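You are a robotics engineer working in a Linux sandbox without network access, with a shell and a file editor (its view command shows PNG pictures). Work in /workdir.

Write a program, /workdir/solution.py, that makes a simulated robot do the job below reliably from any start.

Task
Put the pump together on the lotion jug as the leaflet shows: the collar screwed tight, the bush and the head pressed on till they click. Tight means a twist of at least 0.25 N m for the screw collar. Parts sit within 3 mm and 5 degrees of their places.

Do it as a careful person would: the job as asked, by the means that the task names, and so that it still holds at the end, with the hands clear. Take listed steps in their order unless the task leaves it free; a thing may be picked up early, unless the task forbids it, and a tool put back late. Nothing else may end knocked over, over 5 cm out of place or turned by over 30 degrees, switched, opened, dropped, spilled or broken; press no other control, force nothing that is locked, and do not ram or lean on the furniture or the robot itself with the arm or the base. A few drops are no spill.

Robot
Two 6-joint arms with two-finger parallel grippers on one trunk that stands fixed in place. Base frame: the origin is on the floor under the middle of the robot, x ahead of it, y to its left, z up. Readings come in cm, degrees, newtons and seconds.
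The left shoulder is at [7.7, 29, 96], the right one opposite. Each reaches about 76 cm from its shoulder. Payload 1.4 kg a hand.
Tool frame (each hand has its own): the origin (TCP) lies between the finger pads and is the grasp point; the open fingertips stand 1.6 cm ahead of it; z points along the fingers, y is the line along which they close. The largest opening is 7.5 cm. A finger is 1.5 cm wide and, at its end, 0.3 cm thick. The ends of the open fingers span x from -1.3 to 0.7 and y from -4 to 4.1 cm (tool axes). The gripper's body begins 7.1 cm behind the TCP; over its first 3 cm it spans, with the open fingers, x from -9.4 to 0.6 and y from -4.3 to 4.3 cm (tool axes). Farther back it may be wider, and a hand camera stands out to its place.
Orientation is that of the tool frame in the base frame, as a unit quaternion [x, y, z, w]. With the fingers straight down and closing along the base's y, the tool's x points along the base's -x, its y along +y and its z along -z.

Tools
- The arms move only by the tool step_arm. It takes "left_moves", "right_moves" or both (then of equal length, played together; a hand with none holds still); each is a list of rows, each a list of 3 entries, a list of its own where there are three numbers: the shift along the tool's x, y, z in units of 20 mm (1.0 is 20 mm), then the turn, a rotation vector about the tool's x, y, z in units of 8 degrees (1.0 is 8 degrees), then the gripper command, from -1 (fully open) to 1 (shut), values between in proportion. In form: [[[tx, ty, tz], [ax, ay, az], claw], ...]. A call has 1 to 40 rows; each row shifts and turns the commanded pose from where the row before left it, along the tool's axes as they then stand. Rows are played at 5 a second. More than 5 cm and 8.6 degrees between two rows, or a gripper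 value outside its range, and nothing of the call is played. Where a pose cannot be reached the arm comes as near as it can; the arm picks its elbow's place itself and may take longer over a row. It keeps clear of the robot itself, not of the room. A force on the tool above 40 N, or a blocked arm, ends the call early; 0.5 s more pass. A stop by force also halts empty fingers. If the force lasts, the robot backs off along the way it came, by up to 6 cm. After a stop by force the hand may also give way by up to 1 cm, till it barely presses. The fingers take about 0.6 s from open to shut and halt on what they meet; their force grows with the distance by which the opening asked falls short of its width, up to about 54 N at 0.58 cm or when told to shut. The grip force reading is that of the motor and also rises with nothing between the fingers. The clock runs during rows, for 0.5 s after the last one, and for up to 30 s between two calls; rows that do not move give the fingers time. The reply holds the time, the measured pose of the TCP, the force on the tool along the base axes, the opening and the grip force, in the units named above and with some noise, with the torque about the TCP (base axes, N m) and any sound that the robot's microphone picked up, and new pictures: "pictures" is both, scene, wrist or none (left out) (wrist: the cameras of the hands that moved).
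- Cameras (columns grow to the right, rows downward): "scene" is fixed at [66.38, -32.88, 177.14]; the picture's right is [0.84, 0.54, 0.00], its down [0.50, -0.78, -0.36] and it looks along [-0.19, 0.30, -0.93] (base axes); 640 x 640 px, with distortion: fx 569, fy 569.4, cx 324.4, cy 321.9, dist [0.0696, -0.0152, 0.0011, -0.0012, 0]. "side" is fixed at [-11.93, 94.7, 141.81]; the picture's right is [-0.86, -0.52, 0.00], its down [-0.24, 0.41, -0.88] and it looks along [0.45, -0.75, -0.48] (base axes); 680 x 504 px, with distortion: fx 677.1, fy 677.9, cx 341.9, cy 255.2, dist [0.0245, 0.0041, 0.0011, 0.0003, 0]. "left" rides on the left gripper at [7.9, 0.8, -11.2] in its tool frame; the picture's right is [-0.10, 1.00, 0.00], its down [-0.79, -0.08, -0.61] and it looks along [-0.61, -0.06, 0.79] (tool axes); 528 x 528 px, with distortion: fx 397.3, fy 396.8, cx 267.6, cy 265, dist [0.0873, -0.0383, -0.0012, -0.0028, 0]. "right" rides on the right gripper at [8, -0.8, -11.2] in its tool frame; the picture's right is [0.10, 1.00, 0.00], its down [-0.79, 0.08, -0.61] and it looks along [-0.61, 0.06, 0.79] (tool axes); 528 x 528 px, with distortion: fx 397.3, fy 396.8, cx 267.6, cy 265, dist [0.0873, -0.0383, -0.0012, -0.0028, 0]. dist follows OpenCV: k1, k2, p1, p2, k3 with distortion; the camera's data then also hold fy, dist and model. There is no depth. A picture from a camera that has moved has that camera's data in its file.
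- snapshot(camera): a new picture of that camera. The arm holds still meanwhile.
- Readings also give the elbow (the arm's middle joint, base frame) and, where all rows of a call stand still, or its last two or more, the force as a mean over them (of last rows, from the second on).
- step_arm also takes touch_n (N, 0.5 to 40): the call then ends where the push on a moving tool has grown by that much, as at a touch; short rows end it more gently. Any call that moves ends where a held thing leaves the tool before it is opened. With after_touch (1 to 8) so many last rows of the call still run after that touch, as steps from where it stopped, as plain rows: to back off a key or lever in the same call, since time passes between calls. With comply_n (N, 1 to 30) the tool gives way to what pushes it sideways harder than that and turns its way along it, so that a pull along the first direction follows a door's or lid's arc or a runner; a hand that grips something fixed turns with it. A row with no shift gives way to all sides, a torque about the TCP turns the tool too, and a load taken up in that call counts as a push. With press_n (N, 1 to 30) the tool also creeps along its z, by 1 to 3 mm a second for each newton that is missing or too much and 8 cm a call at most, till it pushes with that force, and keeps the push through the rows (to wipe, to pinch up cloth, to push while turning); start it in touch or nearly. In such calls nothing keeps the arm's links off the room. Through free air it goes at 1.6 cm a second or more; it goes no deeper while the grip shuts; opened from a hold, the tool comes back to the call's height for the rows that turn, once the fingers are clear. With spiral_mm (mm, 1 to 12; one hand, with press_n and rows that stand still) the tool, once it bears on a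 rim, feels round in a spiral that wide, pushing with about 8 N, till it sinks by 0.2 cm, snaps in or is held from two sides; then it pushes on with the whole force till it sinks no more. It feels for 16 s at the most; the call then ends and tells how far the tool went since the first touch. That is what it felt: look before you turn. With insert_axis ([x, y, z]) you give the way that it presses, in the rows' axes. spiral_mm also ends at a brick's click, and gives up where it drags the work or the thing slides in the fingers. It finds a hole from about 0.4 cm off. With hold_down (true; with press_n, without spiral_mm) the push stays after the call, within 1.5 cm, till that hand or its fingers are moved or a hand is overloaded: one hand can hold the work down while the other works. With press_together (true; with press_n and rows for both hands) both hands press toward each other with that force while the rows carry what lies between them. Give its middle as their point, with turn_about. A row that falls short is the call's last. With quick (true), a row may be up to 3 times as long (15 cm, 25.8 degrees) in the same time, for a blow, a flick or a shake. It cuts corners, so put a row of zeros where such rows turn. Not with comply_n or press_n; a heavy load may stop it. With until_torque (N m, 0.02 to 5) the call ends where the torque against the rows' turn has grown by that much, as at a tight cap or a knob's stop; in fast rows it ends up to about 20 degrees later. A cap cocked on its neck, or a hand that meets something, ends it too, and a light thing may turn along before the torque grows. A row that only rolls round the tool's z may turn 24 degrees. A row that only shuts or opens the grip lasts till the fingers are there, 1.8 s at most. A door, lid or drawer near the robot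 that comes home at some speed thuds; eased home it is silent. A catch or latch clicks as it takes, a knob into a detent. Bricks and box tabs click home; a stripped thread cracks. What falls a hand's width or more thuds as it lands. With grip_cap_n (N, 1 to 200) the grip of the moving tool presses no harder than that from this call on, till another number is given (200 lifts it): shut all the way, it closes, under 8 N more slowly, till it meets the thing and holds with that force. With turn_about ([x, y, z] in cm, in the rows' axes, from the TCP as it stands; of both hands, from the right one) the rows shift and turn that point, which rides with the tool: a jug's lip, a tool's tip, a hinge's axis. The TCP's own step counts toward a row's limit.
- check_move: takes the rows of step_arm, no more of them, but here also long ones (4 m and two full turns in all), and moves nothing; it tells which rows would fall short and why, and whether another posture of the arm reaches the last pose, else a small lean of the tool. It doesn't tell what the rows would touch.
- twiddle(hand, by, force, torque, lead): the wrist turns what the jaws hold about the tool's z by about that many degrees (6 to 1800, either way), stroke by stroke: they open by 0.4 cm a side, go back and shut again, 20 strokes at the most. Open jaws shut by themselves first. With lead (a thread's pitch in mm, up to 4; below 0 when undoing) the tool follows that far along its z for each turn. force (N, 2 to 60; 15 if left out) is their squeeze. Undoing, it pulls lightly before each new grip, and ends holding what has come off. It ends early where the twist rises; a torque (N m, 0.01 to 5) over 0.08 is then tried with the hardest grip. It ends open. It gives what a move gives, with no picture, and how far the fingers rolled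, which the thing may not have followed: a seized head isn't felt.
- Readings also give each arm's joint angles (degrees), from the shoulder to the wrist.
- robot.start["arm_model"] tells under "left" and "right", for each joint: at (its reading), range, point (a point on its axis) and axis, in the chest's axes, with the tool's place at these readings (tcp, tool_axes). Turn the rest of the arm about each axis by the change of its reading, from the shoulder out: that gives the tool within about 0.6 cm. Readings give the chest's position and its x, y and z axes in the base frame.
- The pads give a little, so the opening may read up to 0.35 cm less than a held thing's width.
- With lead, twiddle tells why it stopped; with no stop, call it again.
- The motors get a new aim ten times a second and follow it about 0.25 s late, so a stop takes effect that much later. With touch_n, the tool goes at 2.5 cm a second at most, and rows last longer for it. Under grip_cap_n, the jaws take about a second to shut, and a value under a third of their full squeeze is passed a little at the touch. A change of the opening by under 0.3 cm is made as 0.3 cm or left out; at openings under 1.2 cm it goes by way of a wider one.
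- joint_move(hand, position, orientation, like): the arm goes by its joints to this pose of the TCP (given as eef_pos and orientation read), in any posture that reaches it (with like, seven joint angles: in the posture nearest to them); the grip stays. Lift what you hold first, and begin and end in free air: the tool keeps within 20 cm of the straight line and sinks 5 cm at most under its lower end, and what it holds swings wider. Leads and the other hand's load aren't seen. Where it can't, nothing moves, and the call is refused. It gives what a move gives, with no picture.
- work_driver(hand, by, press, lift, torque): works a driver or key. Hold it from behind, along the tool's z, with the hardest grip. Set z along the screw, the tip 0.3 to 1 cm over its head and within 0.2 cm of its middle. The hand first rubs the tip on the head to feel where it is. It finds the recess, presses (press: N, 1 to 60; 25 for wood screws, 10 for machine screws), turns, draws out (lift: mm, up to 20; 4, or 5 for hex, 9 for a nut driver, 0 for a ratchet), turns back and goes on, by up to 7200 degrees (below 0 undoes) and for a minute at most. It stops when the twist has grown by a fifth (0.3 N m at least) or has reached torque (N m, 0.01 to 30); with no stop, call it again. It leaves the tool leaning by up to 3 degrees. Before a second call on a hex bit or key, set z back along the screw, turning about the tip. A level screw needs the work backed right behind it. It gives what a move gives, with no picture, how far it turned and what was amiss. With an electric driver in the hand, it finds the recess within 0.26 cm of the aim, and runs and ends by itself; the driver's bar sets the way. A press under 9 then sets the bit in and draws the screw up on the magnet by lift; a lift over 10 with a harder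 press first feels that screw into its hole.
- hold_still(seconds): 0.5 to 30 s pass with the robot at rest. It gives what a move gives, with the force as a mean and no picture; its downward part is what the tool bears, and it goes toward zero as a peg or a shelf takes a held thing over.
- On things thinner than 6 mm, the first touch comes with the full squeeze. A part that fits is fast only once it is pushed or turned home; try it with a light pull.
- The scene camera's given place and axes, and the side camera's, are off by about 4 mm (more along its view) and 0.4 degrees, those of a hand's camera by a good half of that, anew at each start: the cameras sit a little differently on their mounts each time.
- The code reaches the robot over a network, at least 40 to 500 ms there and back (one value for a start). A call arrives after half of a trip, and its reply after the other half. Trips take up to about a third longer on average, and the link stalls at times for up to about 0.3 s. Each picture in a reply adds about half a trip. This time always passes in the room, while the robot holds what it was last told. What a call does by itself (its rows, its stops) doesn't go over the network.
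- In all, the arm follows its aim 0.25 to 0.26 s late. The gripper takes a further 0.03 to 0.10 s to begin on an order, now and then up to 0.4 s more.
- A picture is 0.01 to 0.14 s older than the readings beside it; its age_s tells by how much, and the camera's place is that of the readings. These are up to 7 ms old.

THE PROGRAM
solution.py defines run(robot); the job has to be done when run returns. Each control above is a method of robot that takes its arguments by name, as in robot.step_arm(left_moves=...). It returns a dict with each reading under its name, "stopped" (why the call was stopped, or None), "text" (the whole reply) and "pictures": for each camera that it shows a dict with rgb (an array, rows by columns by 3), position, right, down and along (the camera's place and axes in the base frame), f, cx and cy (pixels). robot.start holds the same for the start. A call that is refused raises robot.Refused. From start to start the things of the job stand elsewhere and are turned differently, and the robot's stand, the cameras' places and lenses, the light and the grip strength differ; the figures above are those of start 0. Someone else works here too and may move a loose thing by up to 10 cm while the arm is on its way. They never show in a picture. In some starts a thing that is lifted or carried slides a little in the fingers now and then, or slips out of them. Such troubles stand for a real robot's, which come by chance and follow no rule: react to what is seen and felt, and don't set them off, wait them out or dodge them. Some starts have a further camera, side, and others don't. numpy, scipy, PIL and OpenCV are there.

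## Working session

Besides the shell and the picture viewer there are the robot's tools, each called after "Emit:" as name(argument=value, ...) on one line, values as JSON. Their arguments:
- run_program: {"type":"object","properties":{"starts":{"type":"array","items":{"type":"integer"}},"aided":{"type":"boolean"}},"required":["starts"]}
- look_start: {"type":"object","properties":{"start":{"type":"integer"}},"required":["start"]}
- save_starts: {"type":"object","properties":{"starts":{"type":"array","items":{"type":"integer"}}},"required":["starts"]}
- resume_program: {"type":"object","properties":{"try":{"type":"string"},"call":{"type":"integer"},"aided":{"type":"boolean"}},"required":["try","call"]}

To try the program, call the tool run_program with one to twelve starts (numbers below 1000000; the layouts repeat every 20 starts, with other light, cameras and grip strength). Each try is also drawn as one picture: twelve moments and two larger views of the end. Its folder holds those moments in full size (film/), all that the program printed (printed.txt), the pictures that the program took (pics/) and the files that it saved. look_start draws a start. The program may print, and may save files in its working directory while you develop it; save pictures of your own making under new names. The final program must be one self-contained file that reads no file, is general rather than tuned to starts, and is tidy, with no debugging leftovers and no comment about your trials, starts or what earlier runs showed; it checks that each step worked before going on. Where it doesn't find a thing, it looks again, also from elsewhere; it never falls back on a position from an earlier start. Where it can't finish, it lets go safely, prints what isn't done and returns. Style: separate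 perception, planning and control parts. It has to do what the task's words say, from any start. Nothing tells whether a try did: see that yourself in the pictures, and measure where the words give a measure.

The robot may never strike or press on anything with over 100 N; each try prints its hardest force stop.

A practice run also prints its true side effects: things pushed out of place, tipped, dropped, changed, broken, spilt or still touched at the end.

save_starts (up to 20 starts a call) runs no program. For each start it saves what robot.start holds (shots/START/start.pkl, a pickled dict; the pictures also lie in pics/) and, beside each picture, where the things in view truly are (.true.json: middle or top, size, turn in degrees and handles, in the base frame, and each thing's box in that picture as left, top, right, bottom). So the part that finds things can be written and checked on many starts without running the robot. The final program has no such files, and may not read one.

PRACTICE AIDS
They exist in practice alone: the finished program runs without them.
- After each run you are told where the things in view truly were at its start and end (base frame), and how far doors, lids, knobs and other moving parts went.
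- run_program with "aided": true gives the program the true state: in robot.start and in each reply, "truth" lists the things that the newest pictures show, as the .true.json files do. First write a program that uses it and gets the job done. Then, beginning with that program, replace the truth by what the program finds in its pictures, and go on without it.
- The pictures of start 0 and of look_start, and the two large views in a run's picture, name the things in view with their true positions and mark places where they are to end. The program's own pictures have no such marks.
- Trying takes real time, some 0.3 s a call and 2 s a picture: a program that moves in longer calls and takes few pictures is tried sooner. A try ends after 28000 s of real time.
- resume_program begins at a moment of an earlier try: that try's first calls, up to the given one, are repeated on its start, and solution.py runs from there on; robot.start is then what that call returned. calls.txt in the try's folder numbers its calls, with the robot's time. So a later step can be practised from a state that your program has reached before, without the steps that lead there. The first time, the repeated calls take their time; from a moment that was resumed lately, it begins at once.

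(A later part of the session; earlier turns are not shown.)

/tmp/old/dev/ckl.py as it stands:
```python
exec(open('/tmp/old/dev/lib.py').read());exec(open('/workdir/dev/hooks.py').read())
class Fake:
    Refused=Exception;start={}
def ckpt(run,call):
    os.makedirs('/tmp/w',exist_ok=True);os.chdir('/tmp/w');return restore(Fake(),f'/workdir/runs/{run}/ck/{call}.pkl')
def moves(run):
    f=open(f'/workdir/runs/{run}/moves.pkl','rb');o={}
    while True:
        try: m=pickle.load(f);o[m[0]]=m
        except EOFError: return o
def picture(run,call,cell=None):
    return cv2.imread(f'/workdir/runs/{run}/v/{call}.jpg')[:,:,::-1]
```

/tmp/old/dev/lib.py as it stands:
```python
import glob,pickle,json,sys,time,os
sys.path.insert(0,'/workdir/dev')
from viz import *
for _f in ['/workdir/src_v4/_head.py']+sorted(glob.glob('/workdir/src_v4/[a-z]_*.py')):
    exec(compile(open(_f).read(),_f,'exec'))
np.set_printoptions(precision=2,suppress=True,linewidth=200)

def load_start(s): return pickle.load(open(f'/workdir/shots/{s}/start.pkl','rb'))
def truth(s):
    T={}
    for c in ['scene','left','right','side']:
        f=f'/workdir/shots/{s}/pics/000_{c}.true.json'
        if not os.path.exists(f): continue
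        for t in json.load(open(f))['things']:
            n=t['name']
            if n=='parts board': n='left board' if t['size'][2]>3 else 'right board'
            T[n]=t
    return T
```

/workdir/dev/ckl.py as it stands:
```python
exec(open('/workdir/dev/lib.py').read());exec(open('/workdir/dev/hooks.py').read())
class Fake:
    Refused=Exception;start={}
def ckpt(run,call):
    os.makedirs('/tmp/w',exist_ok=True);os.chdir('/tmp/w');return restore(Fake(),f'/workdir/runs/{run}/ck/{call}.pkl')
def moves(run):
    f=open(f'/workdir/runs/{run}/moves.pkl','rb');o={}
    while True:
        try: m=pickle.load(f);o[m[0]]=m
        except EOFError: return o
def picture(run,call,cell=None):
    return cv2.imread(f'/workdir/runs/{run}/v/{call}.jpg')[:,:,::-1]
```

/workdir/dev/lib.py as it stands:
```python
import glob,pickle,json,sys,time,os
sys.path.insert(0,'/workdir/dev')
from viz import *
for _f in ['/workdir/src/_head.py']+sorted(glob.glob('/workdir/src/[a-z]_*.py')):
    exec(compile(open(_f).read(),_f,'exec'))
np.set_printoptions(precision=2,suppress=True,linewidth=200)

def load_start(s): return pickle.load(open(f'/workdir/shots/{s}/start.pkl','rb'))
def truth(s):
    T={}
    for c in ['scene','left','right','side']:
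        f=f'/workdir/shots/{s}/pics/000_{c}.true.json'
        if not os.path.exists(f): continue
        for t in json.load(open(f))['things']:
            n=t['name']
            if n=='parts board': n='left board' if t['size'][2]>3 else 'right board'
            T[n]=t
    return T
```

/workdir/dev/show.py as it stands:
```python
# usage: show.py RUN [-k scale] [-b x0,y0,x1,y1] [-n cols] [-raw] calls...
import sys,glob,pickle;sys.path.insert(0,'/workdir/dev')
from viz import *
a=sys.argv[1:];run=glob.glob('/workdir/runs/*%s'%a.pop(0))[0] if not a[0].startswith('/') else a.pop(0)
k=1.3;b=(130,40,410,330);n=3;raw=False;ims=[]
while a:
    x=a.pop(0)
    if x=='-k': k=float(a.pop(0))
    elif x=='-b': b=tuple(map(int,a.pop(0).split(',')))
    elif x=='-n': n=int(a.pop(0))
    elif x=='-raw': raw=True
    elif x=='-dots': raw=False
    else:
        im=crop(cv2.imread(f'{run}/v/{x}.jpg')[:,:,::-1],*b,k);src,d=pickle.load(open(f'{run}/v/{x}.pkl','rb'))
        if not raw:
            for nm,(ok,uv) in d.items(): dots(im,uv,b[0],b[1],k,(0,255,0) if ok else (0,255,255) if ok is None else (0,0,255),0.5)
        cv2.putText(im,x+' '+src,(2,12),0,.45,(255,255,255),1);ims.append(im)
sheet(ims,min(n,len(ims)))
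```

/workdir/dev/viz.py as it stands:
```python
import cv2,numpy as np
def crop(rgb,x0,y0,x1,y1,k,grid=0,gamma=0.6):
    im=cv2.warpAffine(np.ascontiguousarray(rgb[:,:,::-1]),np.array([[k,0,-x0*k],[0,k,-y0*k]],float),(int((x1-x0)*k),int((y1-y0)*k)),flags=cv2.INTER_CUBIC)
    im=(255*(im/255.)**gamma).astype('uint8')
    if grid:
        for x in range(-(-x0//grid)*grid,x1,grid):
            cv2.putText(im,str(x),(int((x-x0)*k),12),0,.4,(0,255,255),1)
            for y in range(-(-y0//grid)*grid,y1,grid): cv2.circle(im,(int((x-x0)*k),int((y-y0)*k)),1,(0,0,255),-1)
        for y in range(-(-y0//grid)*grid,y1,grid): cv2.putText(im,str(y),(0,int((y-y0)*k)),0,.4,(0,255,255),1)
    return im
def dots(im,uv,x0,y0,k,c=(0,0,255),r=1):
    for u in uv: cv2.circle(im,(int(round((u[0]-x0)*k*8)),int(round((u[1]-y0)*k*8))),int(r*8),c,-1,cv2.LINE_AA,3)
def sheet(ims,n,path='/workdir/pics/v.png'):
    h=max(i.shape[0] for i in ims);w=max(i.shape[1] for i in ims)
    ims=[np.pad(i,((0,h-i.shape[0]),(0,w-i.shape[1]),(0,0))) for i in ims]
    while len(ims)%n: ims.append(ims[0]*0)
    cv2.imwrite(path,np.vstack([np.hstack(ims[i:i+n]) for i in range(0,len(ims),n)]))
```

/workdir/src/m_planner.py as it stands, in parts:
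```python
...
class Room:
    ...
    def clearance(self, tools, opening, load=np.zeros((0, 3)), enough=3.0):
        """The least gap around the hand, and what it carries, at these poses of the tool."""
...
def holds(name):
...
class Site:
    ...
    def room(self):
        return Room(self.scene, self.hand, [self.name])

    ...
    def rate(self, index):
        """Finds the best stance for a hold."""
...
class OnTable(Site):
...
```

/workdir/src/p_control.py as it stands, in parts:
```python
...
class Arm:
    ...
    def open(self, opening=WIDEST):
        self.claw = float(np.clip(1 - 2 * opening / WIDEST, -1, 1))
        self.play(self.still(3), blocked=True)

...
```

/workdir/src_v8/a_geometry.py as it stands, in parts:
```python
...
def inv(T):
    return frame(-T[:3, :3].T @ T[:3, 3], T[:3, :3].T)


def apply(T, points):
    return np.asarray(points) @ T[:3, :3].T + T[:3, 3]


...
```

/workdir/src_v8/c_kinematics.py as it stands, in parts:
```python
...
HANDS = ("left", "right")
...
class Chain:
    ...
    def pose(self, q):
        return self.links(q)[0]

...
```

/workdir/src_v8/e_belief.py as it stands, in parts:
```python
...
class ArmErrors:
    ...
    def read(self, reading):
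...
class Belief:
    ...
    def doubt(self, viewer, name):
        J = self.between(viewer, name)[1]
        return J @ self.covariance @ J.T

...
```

View /workdir/pics/v.png

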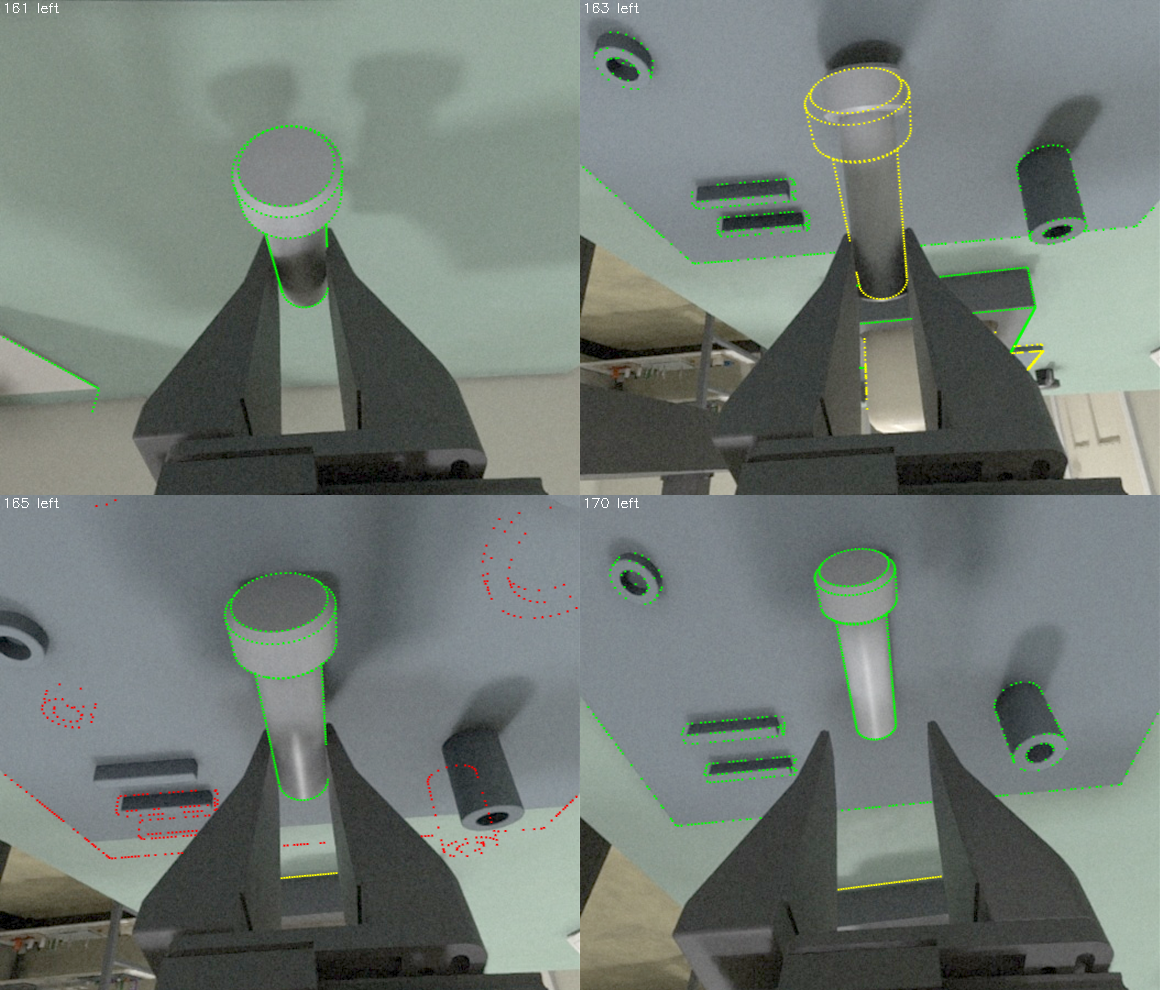

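```bash
cd /workdir && cat > /tmp/t5.py <<'E'
exec(open('/workdir/dev/ckl.py').read())
s=ckpt('047_start368',114).scene;P=s.pose('steel ball');print(P[:3,3],apply(inv(s.pose('left board')),P[:3,3]),np.sqrt(np.diag(s.belief.doubt('left board','steel ball'))))
for c in (26,38,54,66,74,85):
    q=ckpt('047_start368',c).scene;print(c,apply(inv(q.pose('left board')),q.pose('steel ball')[:3,3]))
for h in HANDS:
    site=OnTable(s,h,'steel ball',P,holds('steel ball'));print(h,site.costs)
    for i in range(5):
        if np.isfinite(site.costs[i]): site.rate(i);st=site.stances[i];print('  ',i,round(st.cost,2),st.opening,site.room.clearance(st.tool,st.opening),site.room.clearance(st.tool,1.4))
E
OMP_NUM_THREADS=1 timeout 200 python /tmp/t5.py; grep "steel ball" runs/047_start368/log.txt | sed -E 's/(holder|left board|right board|leaflet|jug|barrel|gasket|spring|piston)[?!]? [0-9./]+,? ?//g' | cut -c1-150
```

```text
[ 70.4  -33.62  75.  ] [ 14.4  -62.84   0.22] [0.55 0.1  0.39 0.   0.   0.  ]
26 [ 14.58 -62.76   0.2 ]
38 [ 14.53 -62.81   0.22]
54 [ 14.48 -62.81   0.22]
66 [ 14.47 -62.81   0.22]
74 [ 14.42 -62.83   0.22]
85 [ 14.4  -62.84   0.22]
left [inf inf inf inf inf]
right [ inf  inf 0.47 0.47 0.47]
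   2 7.36 2.9 -0.13690000000000002 -0.1769
   3 9.03 2.2 -0.07235687571741778 -0.12237134374368352
   4 7.26 2.2 -0.05980415621755242 -0.056900000000000006
[7]   found steel ball [ 50.11 -28.88  75.5 ] tilt 0 support 0.63
[18]   look right steel ball! 0.01/0/40, steel ball! 0.49/10/40, head 0.72/0/239
[18]   found steel ball [ 70.33 -33.64  75.  ] tilt 0 support 0.67
[26] KNOWN ['gasket', 'barrel', 'steel ball', 'spring', 'piston', 'bush', 'collar', 'blue ball', 'clip', 'head']
```

```bash
cd /workdir && head -24 runs/047_start368/log.txt | cut -c1-200; ls runs/047_start368/v | tr '\n' ' '; python dev/show.py 047_start368 -n 2 -k 1.1 -b 0,0,528,450 7 9 18 20; for r in runs/04[2457]_*; do n=$(grep -c "found steel" $r/log.txt); echo "$r $n $(grep -E "found steel" $r/log.txt | awk '{print $1,$5,$6,$7,$8,$NF}' | tr '\n' ';')"; done | awk '$2>1'
```

```text
[7]   look left right board 0.86/1/320, holder 0.79/8/133, leaflet 0.86/3/149, jug 0.71/6/320
[7]   look left holder 0.85/2/124, right board 0.89/2/320, leaflet 0.86/0/146, jug 0.69/2/320
[7]   found steel ball [ 50.11 -28.88  75.5 ] tilt 0 support 0.63
[9]   look left left board 0.89/5/320, leaflet 0.71/6/54
[11]   look left holder 0.73/3/125, left board 0.75/8/320
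[11]   found gasket [45.14 20.51 75.75] tilt 0 support 0.83
[11]   found spring [49.87 27.77 77.03] tilt 0 support 0.58
[11]   found piston [40.55 34.92 78.31] tilt 0 support 0.78
[14]   look right jug 0.78/1/320, holder 0.81/2/141, left board 0.79/1/320, leaflet 0.86/12/110
[14]   look right holder 0.80/2/141, left board 0.80/1/320, leaflet 0.86/2/110, jug 0.77/3/320, gasket 0.76/0/54
[16]   look right right board 0.93/3/309, leaflet 0.97/1/71
[16]   found head [ 68.1  -37.12  75.64] tilt 70 support 0.73
[18]   look right right board 0.81/3/320, steel ball! 0.01/0/40, steel ball! 0.49/10/40, head 0.72/0/239
[18]   found steel ball [ 70.33 -33.64  75.  ] tilt 0 support 0.67
[18]   found bush [ 40.39 -34.75  75.7 ] tilt 0 support 0.81
[18]   found blue ball [ 41.87 -39.53  75.4 ] tilt 0 support 0.82
[18]   found clip [ 50.35 -29.92  75.76] tilt 0 support 0.88
[22]   look left leaflet? 0.42/1/51, leaflet? 0.42/1/51
[22]   found barrel [77.12 30.12 75.72] tilt 84 support 0.71
[26]   look right holder 0.47/2/137, right board 0.55/17/320, right board 0.76/8/320, jug? 0.74/0/14, bush 0.76/8/310, blue ball 0.88/0/35, clip 0.89/3/156, head? 0.85/1/26
[26]   found collar [ 40.9  -26.51  75.86] tilt 15 support 0.77
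[26] KNOWN ['gasket', 'barrel', 'steel ball', 'spring', 'piston', 'bush', 'collar', 'blue ball', 'clip', 'head']
[26] CHECKPOINT survey 26 real 152 cpu 26
[26] gasket OnJug l 2.2 -80/30>-29/30 h0.7 w0.6
100.jpg 100.pkl 101.jpg 101.pkl 104.jpg 104.pkl 105.jpg 105.pkl 109.jpg 109.pkl 11.jpg 11.pkl 113.jpg 113.pkl 114.jpg 114.pkl 14.jpg 14.pkl 16.jpg 16.pkl 18.jpg 18.pkl 22.jpg 22.pkl 26.jpg 26.pkl 30.jpg 30.pkl 32.jpg 32.pkl 34.jpg 34.pkl 38.jpg 38.pkl 41.jpg 41.pkl 42.jpg 42.pkl 45.jpg 45.pkl 46.jpg 46.pkl 49.jpg 49.pkl 50.jpg 50.pkl 53.jpg 53.pkl 54.jpg 54.pkl 58.jpg 58.pkl 60.jpg 60.pkl 62.jpg 62.pkl 66.jpg 66.pkl 68.jpg 68.pkl 7.jpg 7.pkl 70.jpg 70.pkl 74.jpg 74.pkl 77.jpg 77.pkl 79.jpg 79.pkl 81.jpg 81.pkl 85.jpg 85.pkl 88.jpg 88.pkl 89.jpg 89.pkl 9.jpg 9.pkl 92.jpg 92.pkl 93.jpg 93.pkl 96.jpg 96.pkl 97.jpg 97.pkl runs/042_start301 2 [10] [51.05 31.48 75.5 ] 0.68;[77] [51.12 31.76 75.5 ] 0.48;
runs/042_start305 2 [9] [52.53 44.89 75.5 ] 0.61;[116] [37.45 40.31 75.5 ] 0.79;
runs/044_start329 2 [14] [57.94 14.93 74.98] tilt 0.60;[102] [58.03 15.3 74.69] tilt 0.54;
runs/044_start330 2 [10] [40.23 24.46 75.5 ] 0.65;[102] [40.24 24.65 75.5 ] 0.43;
runs/045_start339 2 [8] [65.24 24.5 74.7 ] 0.80;[114] [34.85 33.39 74.7 ] 0.59;
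runs/045_start341 2 [11] [51.28 31.71 75.5 ] 0.84;[112] [50.92 31.74 75.5 ] 0.61;
runs/047_start357 2 [9] [53.09 17.03 74.7 ] 0.47;[82] [53.11 17.24 74.69] tilt 0.62;
runs/047_start365 2 [9] [53.36 45.15 75.5 ] 0.58;[106] [37.57 40.4 75.5 ] 0.87;
runs/047_start366 2 [8] [53.71 28.08 75.5 ] 0.66;[89] [53.94 28.05 75.5 ] 0.50;
runs/047_start368 2 [7] [ 50.11 -28.88 75.5 0.63;[18] [ 70.33 -33.64 75. 0.67;
runs/047_start372 2 [8] [49.87 14.29 75.5 ] 0.49;[76] [50.16 14.26 75.5 ] 0.60;
runs/047_start374 2 [9] [50.77 18.93 75.5 ] 0.61;[104] [50.97 19.36 75.5 ] 0.55;[ WARN:0@0.047] global loadsave.cpp:275 findDecoder imread_('/workdir/runs/047_start368/v/20.jpg'): can't open/read file: check file path/integrity
Traceback (most recent call last):
  File "/workdir/dev/show.py", line 14, in <module>
    im=crop(cv2.imread(f'{run}/v/{x}.jpg')[:,:,::-1],*b,k);src,d=pickle.load(open(f'{run}/v/{x}.pkl','rb'))
            ~~~~~~~~~~~~~~~~~~~~~~~~~~~~~~^^^^^^^^^^
TypeError: 'NoneType' object is not subscriptable
```

View /workdir/pics/v.png

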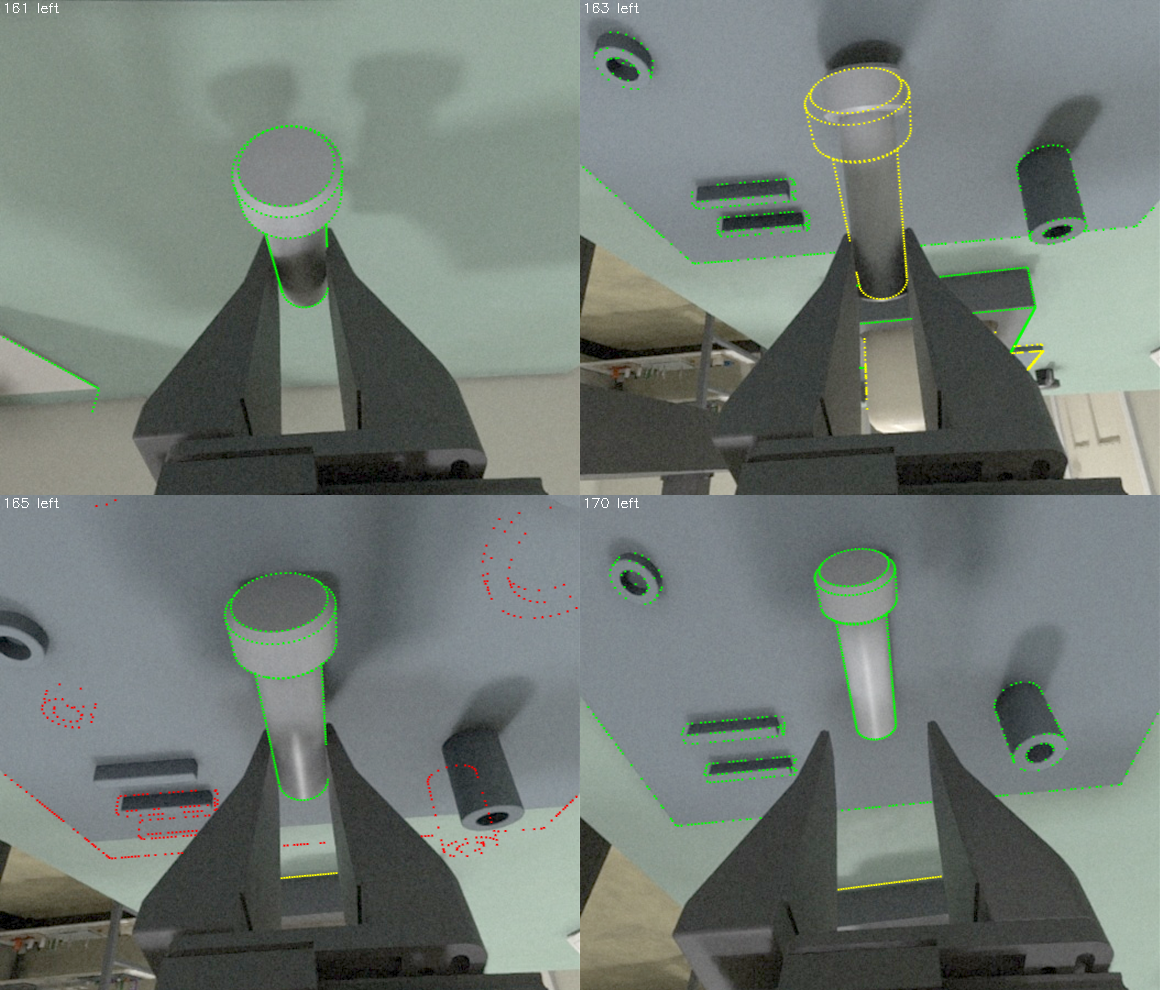

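```bash
cd /workdir && python dev/show.py 047_start368 -n 2 -k 1.15 -b 0,0,528,450 7 9 16 18
```

```text
(no output)
```

View /workdir/pics/v.png

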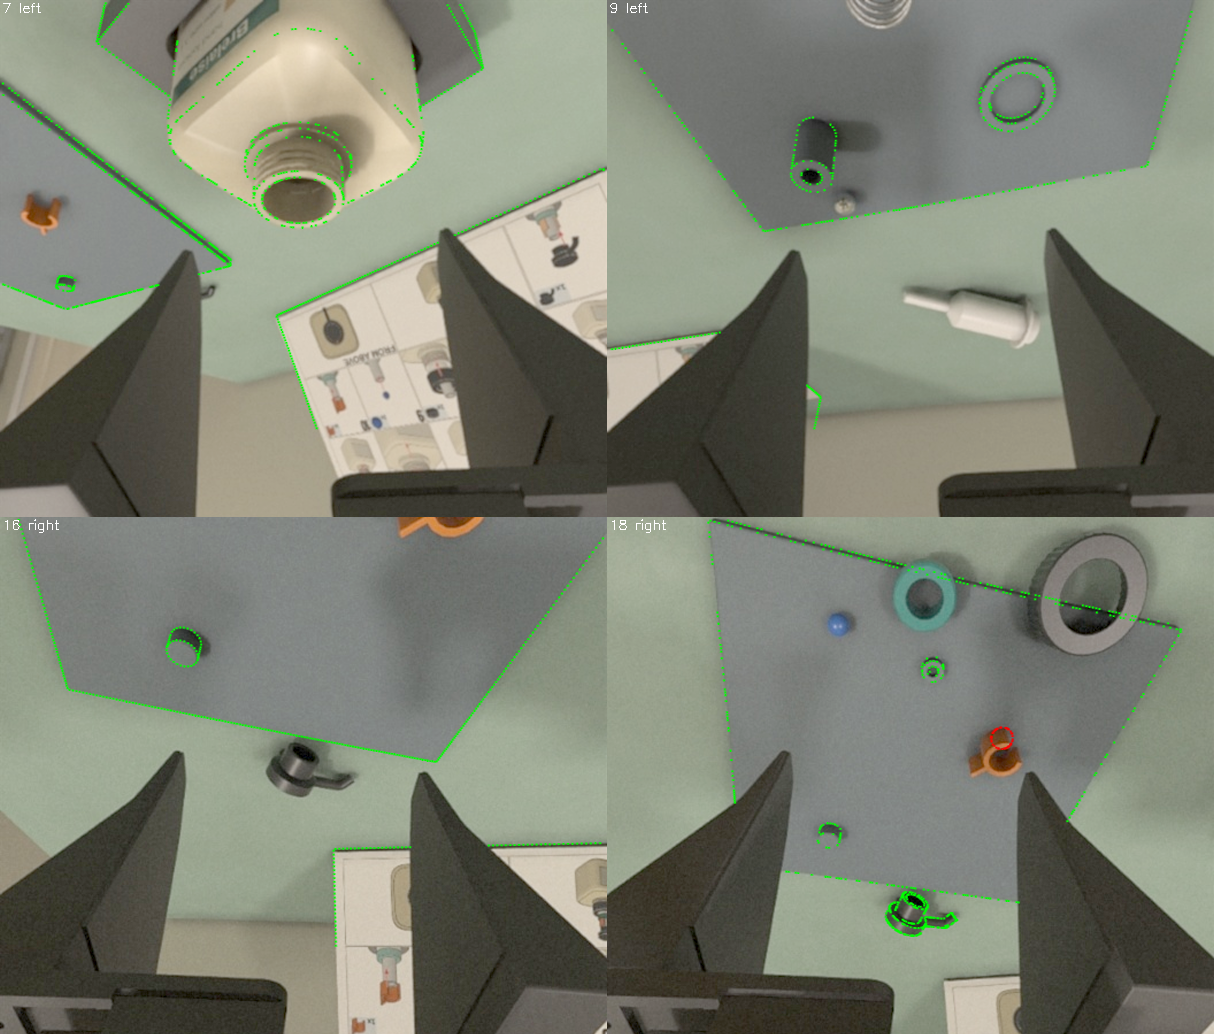

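```bash
cd /workdir && cat src/e_belief.py | sed -n 60,166p; grep -n "def distance" -A14 src/a_geometry.py | head -90
```

```text
    def _reset(self, name, block):
        if name not in self.slots:
            self.slots[name] = slice(len(self.covariance), len(self.covariance) + len(block))
            self.covariance = np.pad(self.covariance, (0, len(block)))
        slot = self.slots[name]
        self.covariance[slot] = self.covariance[:, slot] = 0
        self.covariance[slot, slot] = block

    def add_arm(self, hand, arm):
        self.arms[hand] = arm
        self._reset(hand, np.diag(arm.SIGMA ** 2))

    def put(self, name, pose, covariance, parent=None):
        """Starts afresh with a pose; the covariance is in the thing's own axes."""
        self.poses[name], self.parents[name] = pose, parent
        self._reset(name, restated(covariance, pose))

    def forget(self, name):
        self.poses.pop(name, None)
        self.parents.pop(name, None)

    def loosen(self, name, covariance):
        """Allows for the thing having moved; the covariance is in its own axes."""
        self.covariance[self.slots[name], self.slots[name]] += restated(covariance, self.poses[name])

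    def distrust(self, hand):
        """Allows for what was learnt about an arm being wrong."""
        self.covariance[self.slots[hand], self.slots[hand]] += np.diag(ArmErrors.SIGMA ** 2)

    def saved(self):
        return dict(self.poses), self.covariance.copy(), {hand: arm.values.copy() for hand, arm in self.arms.items()}

    def restore(self, saved):
        self.poses, self.covariance = dict(saved[0]), saved[1].copy()
        for hand, values in saved[2].items():
            self.arms[hand].values = values.copy()

    def arm_moved(self, hand, travel):
        """Once the arm has moved, each joint rests anywhere in its play."""
        arm, slot = self.arms[hand], self.slots[hand]
        kept, play = np.exp(-(travel + 0.15 * travel.max()) / (3 * arm.PLAY)), np.arange(slot.stop - 6, slot.stop)
        arm.values[-6:] *= kept
        self.covariance[play] *= kept[:, None]
        self.covariance[:, play] *= kept
        self.covariance[play, play] += (1 - kept ** 2) * arm.PLAY ** 2

    def locate(self, name):
        """The pose in the base frame, and how it moves with the whole state."""
        J = np.zeros((6, len(self.covariance)))
        if name is None:
            return np.eye(4), J
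        if name in self.arms:
            pose, J[:, self.slots[name]] = self.arms[name].locate()
            return pose, J
        parent, J = self.locate(self.parents[name])
        pose = parent @ self.poses[name]
        J = carry(parent[:3, 3], pose[:3, 3]) @ J
        J[:, self.slots[name]] += both(parent)
        return pose, J

    def pose(self, name):
        return self.locate(name)[0]

    def between(self, viewer, name):
        """The pose in the viewer's frame, and how it moves with the whole state."""
        (A, JA), (B, JB) = self.locate(viewer), self.locate(name)
        return inv(A) @ B, both(A).T @ (JB - carry(A[:3, 3], B[:3, 3]) @ JA)

    def doubt(self, viewer, name):
        J = self.between(viewer, name)[1]
        return J @ self.covariance @ J.T

    def attach(self, name, parent):
        """From now on the thing moves with this parent."""
        pose, J = self.between(parent, name)
        change = np.eye(len(self.covariance))
        change[self.slots[name]] = J
        self.covariance = change @ self.covariance @ change.T
        self.poses[name], self.parents[name] = pose, parent

    def correct(self, J, misses, noise):
        reach = self.covariance @ J.T
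        gain = np.linalg.solve(J @ reach + noise, reach.T).T
        step = gain @ misses
        self.covariance -= gain @ reach.T
        self.covariance = (self.covariance + self.covariance.T) / 2
        for hand, arm in self.arms.items():
            arm.values += step[self.slots[hand]]
        for name, pose in self.poses.items():
            self.poses[name] = nudge(pose, step[self.slots[name]])

    def constrain(self, viewer, name, rule, sigma):
        """Takes in that rule(pose in the viewer's frame) is zero, within sigma."""
        pose, J = self.between(viewer, name)
        value = np.atleast_1d(rule(pose))
        slopes = np.array([(np.atleast_1d(rule(nudge(pose, step))) - value) / 1e-4 for step in np.eye(6) * 1e-4])
        self.correct(slopes.T @ J, -value, np.diag(np.broadcast_to(sigma, value.shape) ** 2))

    def absorb(self, camera, name, fit, nuisance):
        """Takes in a fit; the nuisance is the covariance of the errors that it cannot know of."""
        pose, J = self.between(camera, name)
        sizes, axes = np.linalg.eigh(fit.information * 0.3)
        sizes, axes = sizes[sizes > 1], axes[:, sizes > 1]
        H = (axes * np.sqrt(sizes)).T
        misses = H @ gap(pose, fit.pose) + axes.T @ fit.pull * 0.3 / np.sqrt(sizes)
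        self.correct(H @ J, misses, np.eye(len(H)) + H @ nuisance @ H.T)
154:    def distance(self, points):
155-        p = apply(self.back, points)
156-        r, z = np.hypot(p[..., 0], p[..., 1]), p[..., 2]
157-        rc, zc = np.minimum(r, self.high[0]), np.clip(z, self.low[1], self.high[1])
158-        d = self.field[(rc / self.CELL + 0.5).astype(int), ((zc - self.low[1]) / self.CELL + 0.5).astype(int)]
159-        d = d + np.hypot(r - rc, z - zc)
160-        if self.slot:
161-            d = np.maximum(d, p[..., 0] * np.sin(self.slot) - np.abs(p[..., 1]) * np.cos(self.slot))
162-        return d
163-
164-    def blocks(self, points, eye):
165-        """Which of the points the solid hides from the eye."""
166-        length = np.linalg.norm(eye - points, axis=1)
167-        ways = (eye - points) / length[:, None]
168-        middle = np.sum((self.centre - points) * ways, 1)
--
252:    def distance(self, points):
253-        return (points @ self.planes[:, :3].T + self.planes[:, 3]).max(-1)
254-
255-    def blocks(self, points, eye):
256-        here = points @ self.planes[:, :3].T + self.planes[:, 3] + 0.02
257-        there = self.planes[:, :3] @ eye + self.planes[:, 3] + 0.02
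258-        cut = here / np.where(np.abs(here - there) < 1e-9, 1e-9, here - there)
259-        enter, leave = np.where(here > 0, cut, 0).max(1), np.where(there > 0, cut, 1).min(1)
260-        return (enter < leave) & ~((here > 0) & (there > 0)).any(1)
261-
262-    def edges(self, spacing):
263-        rows, normals = [], self.hull.equations[:, :3]
264-        for i, (corners, others) in enumerate(zip(self.hull.simplices, self.hull.neighbors)):
265-            for k, j in enumerate(others):
266-                if j > i and normals[i] @ normals[j] < 0.99999:
--
315:    def distance(self, points):
316-        return np.min([solid.distance(points) for solid in self.solids], axis=0)
317-
318-    def blocks(self, points, eye):
319-        hidden = np.zeros(len(points), bool)
320-        ways = points - eye
321-        for solid in self.solids:
322-            share = np.clip(ways @ (solid.centre - eye) / np.sum(ways ** 2, 1), 0, 1)
323-            near = ~hidden & (np.linalg.norm(eye + share[:, None] * ways - solid.centre, axis=1) < solid.radius)
324-            if near.any():
325-                hidden[near] = solid.blocks(points[near], eye)
326-        return hidden
327-
328-    def outline(self, eye):
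329-        """The edges that face the eye as a rim or a crease, and which of them are rims."""
```

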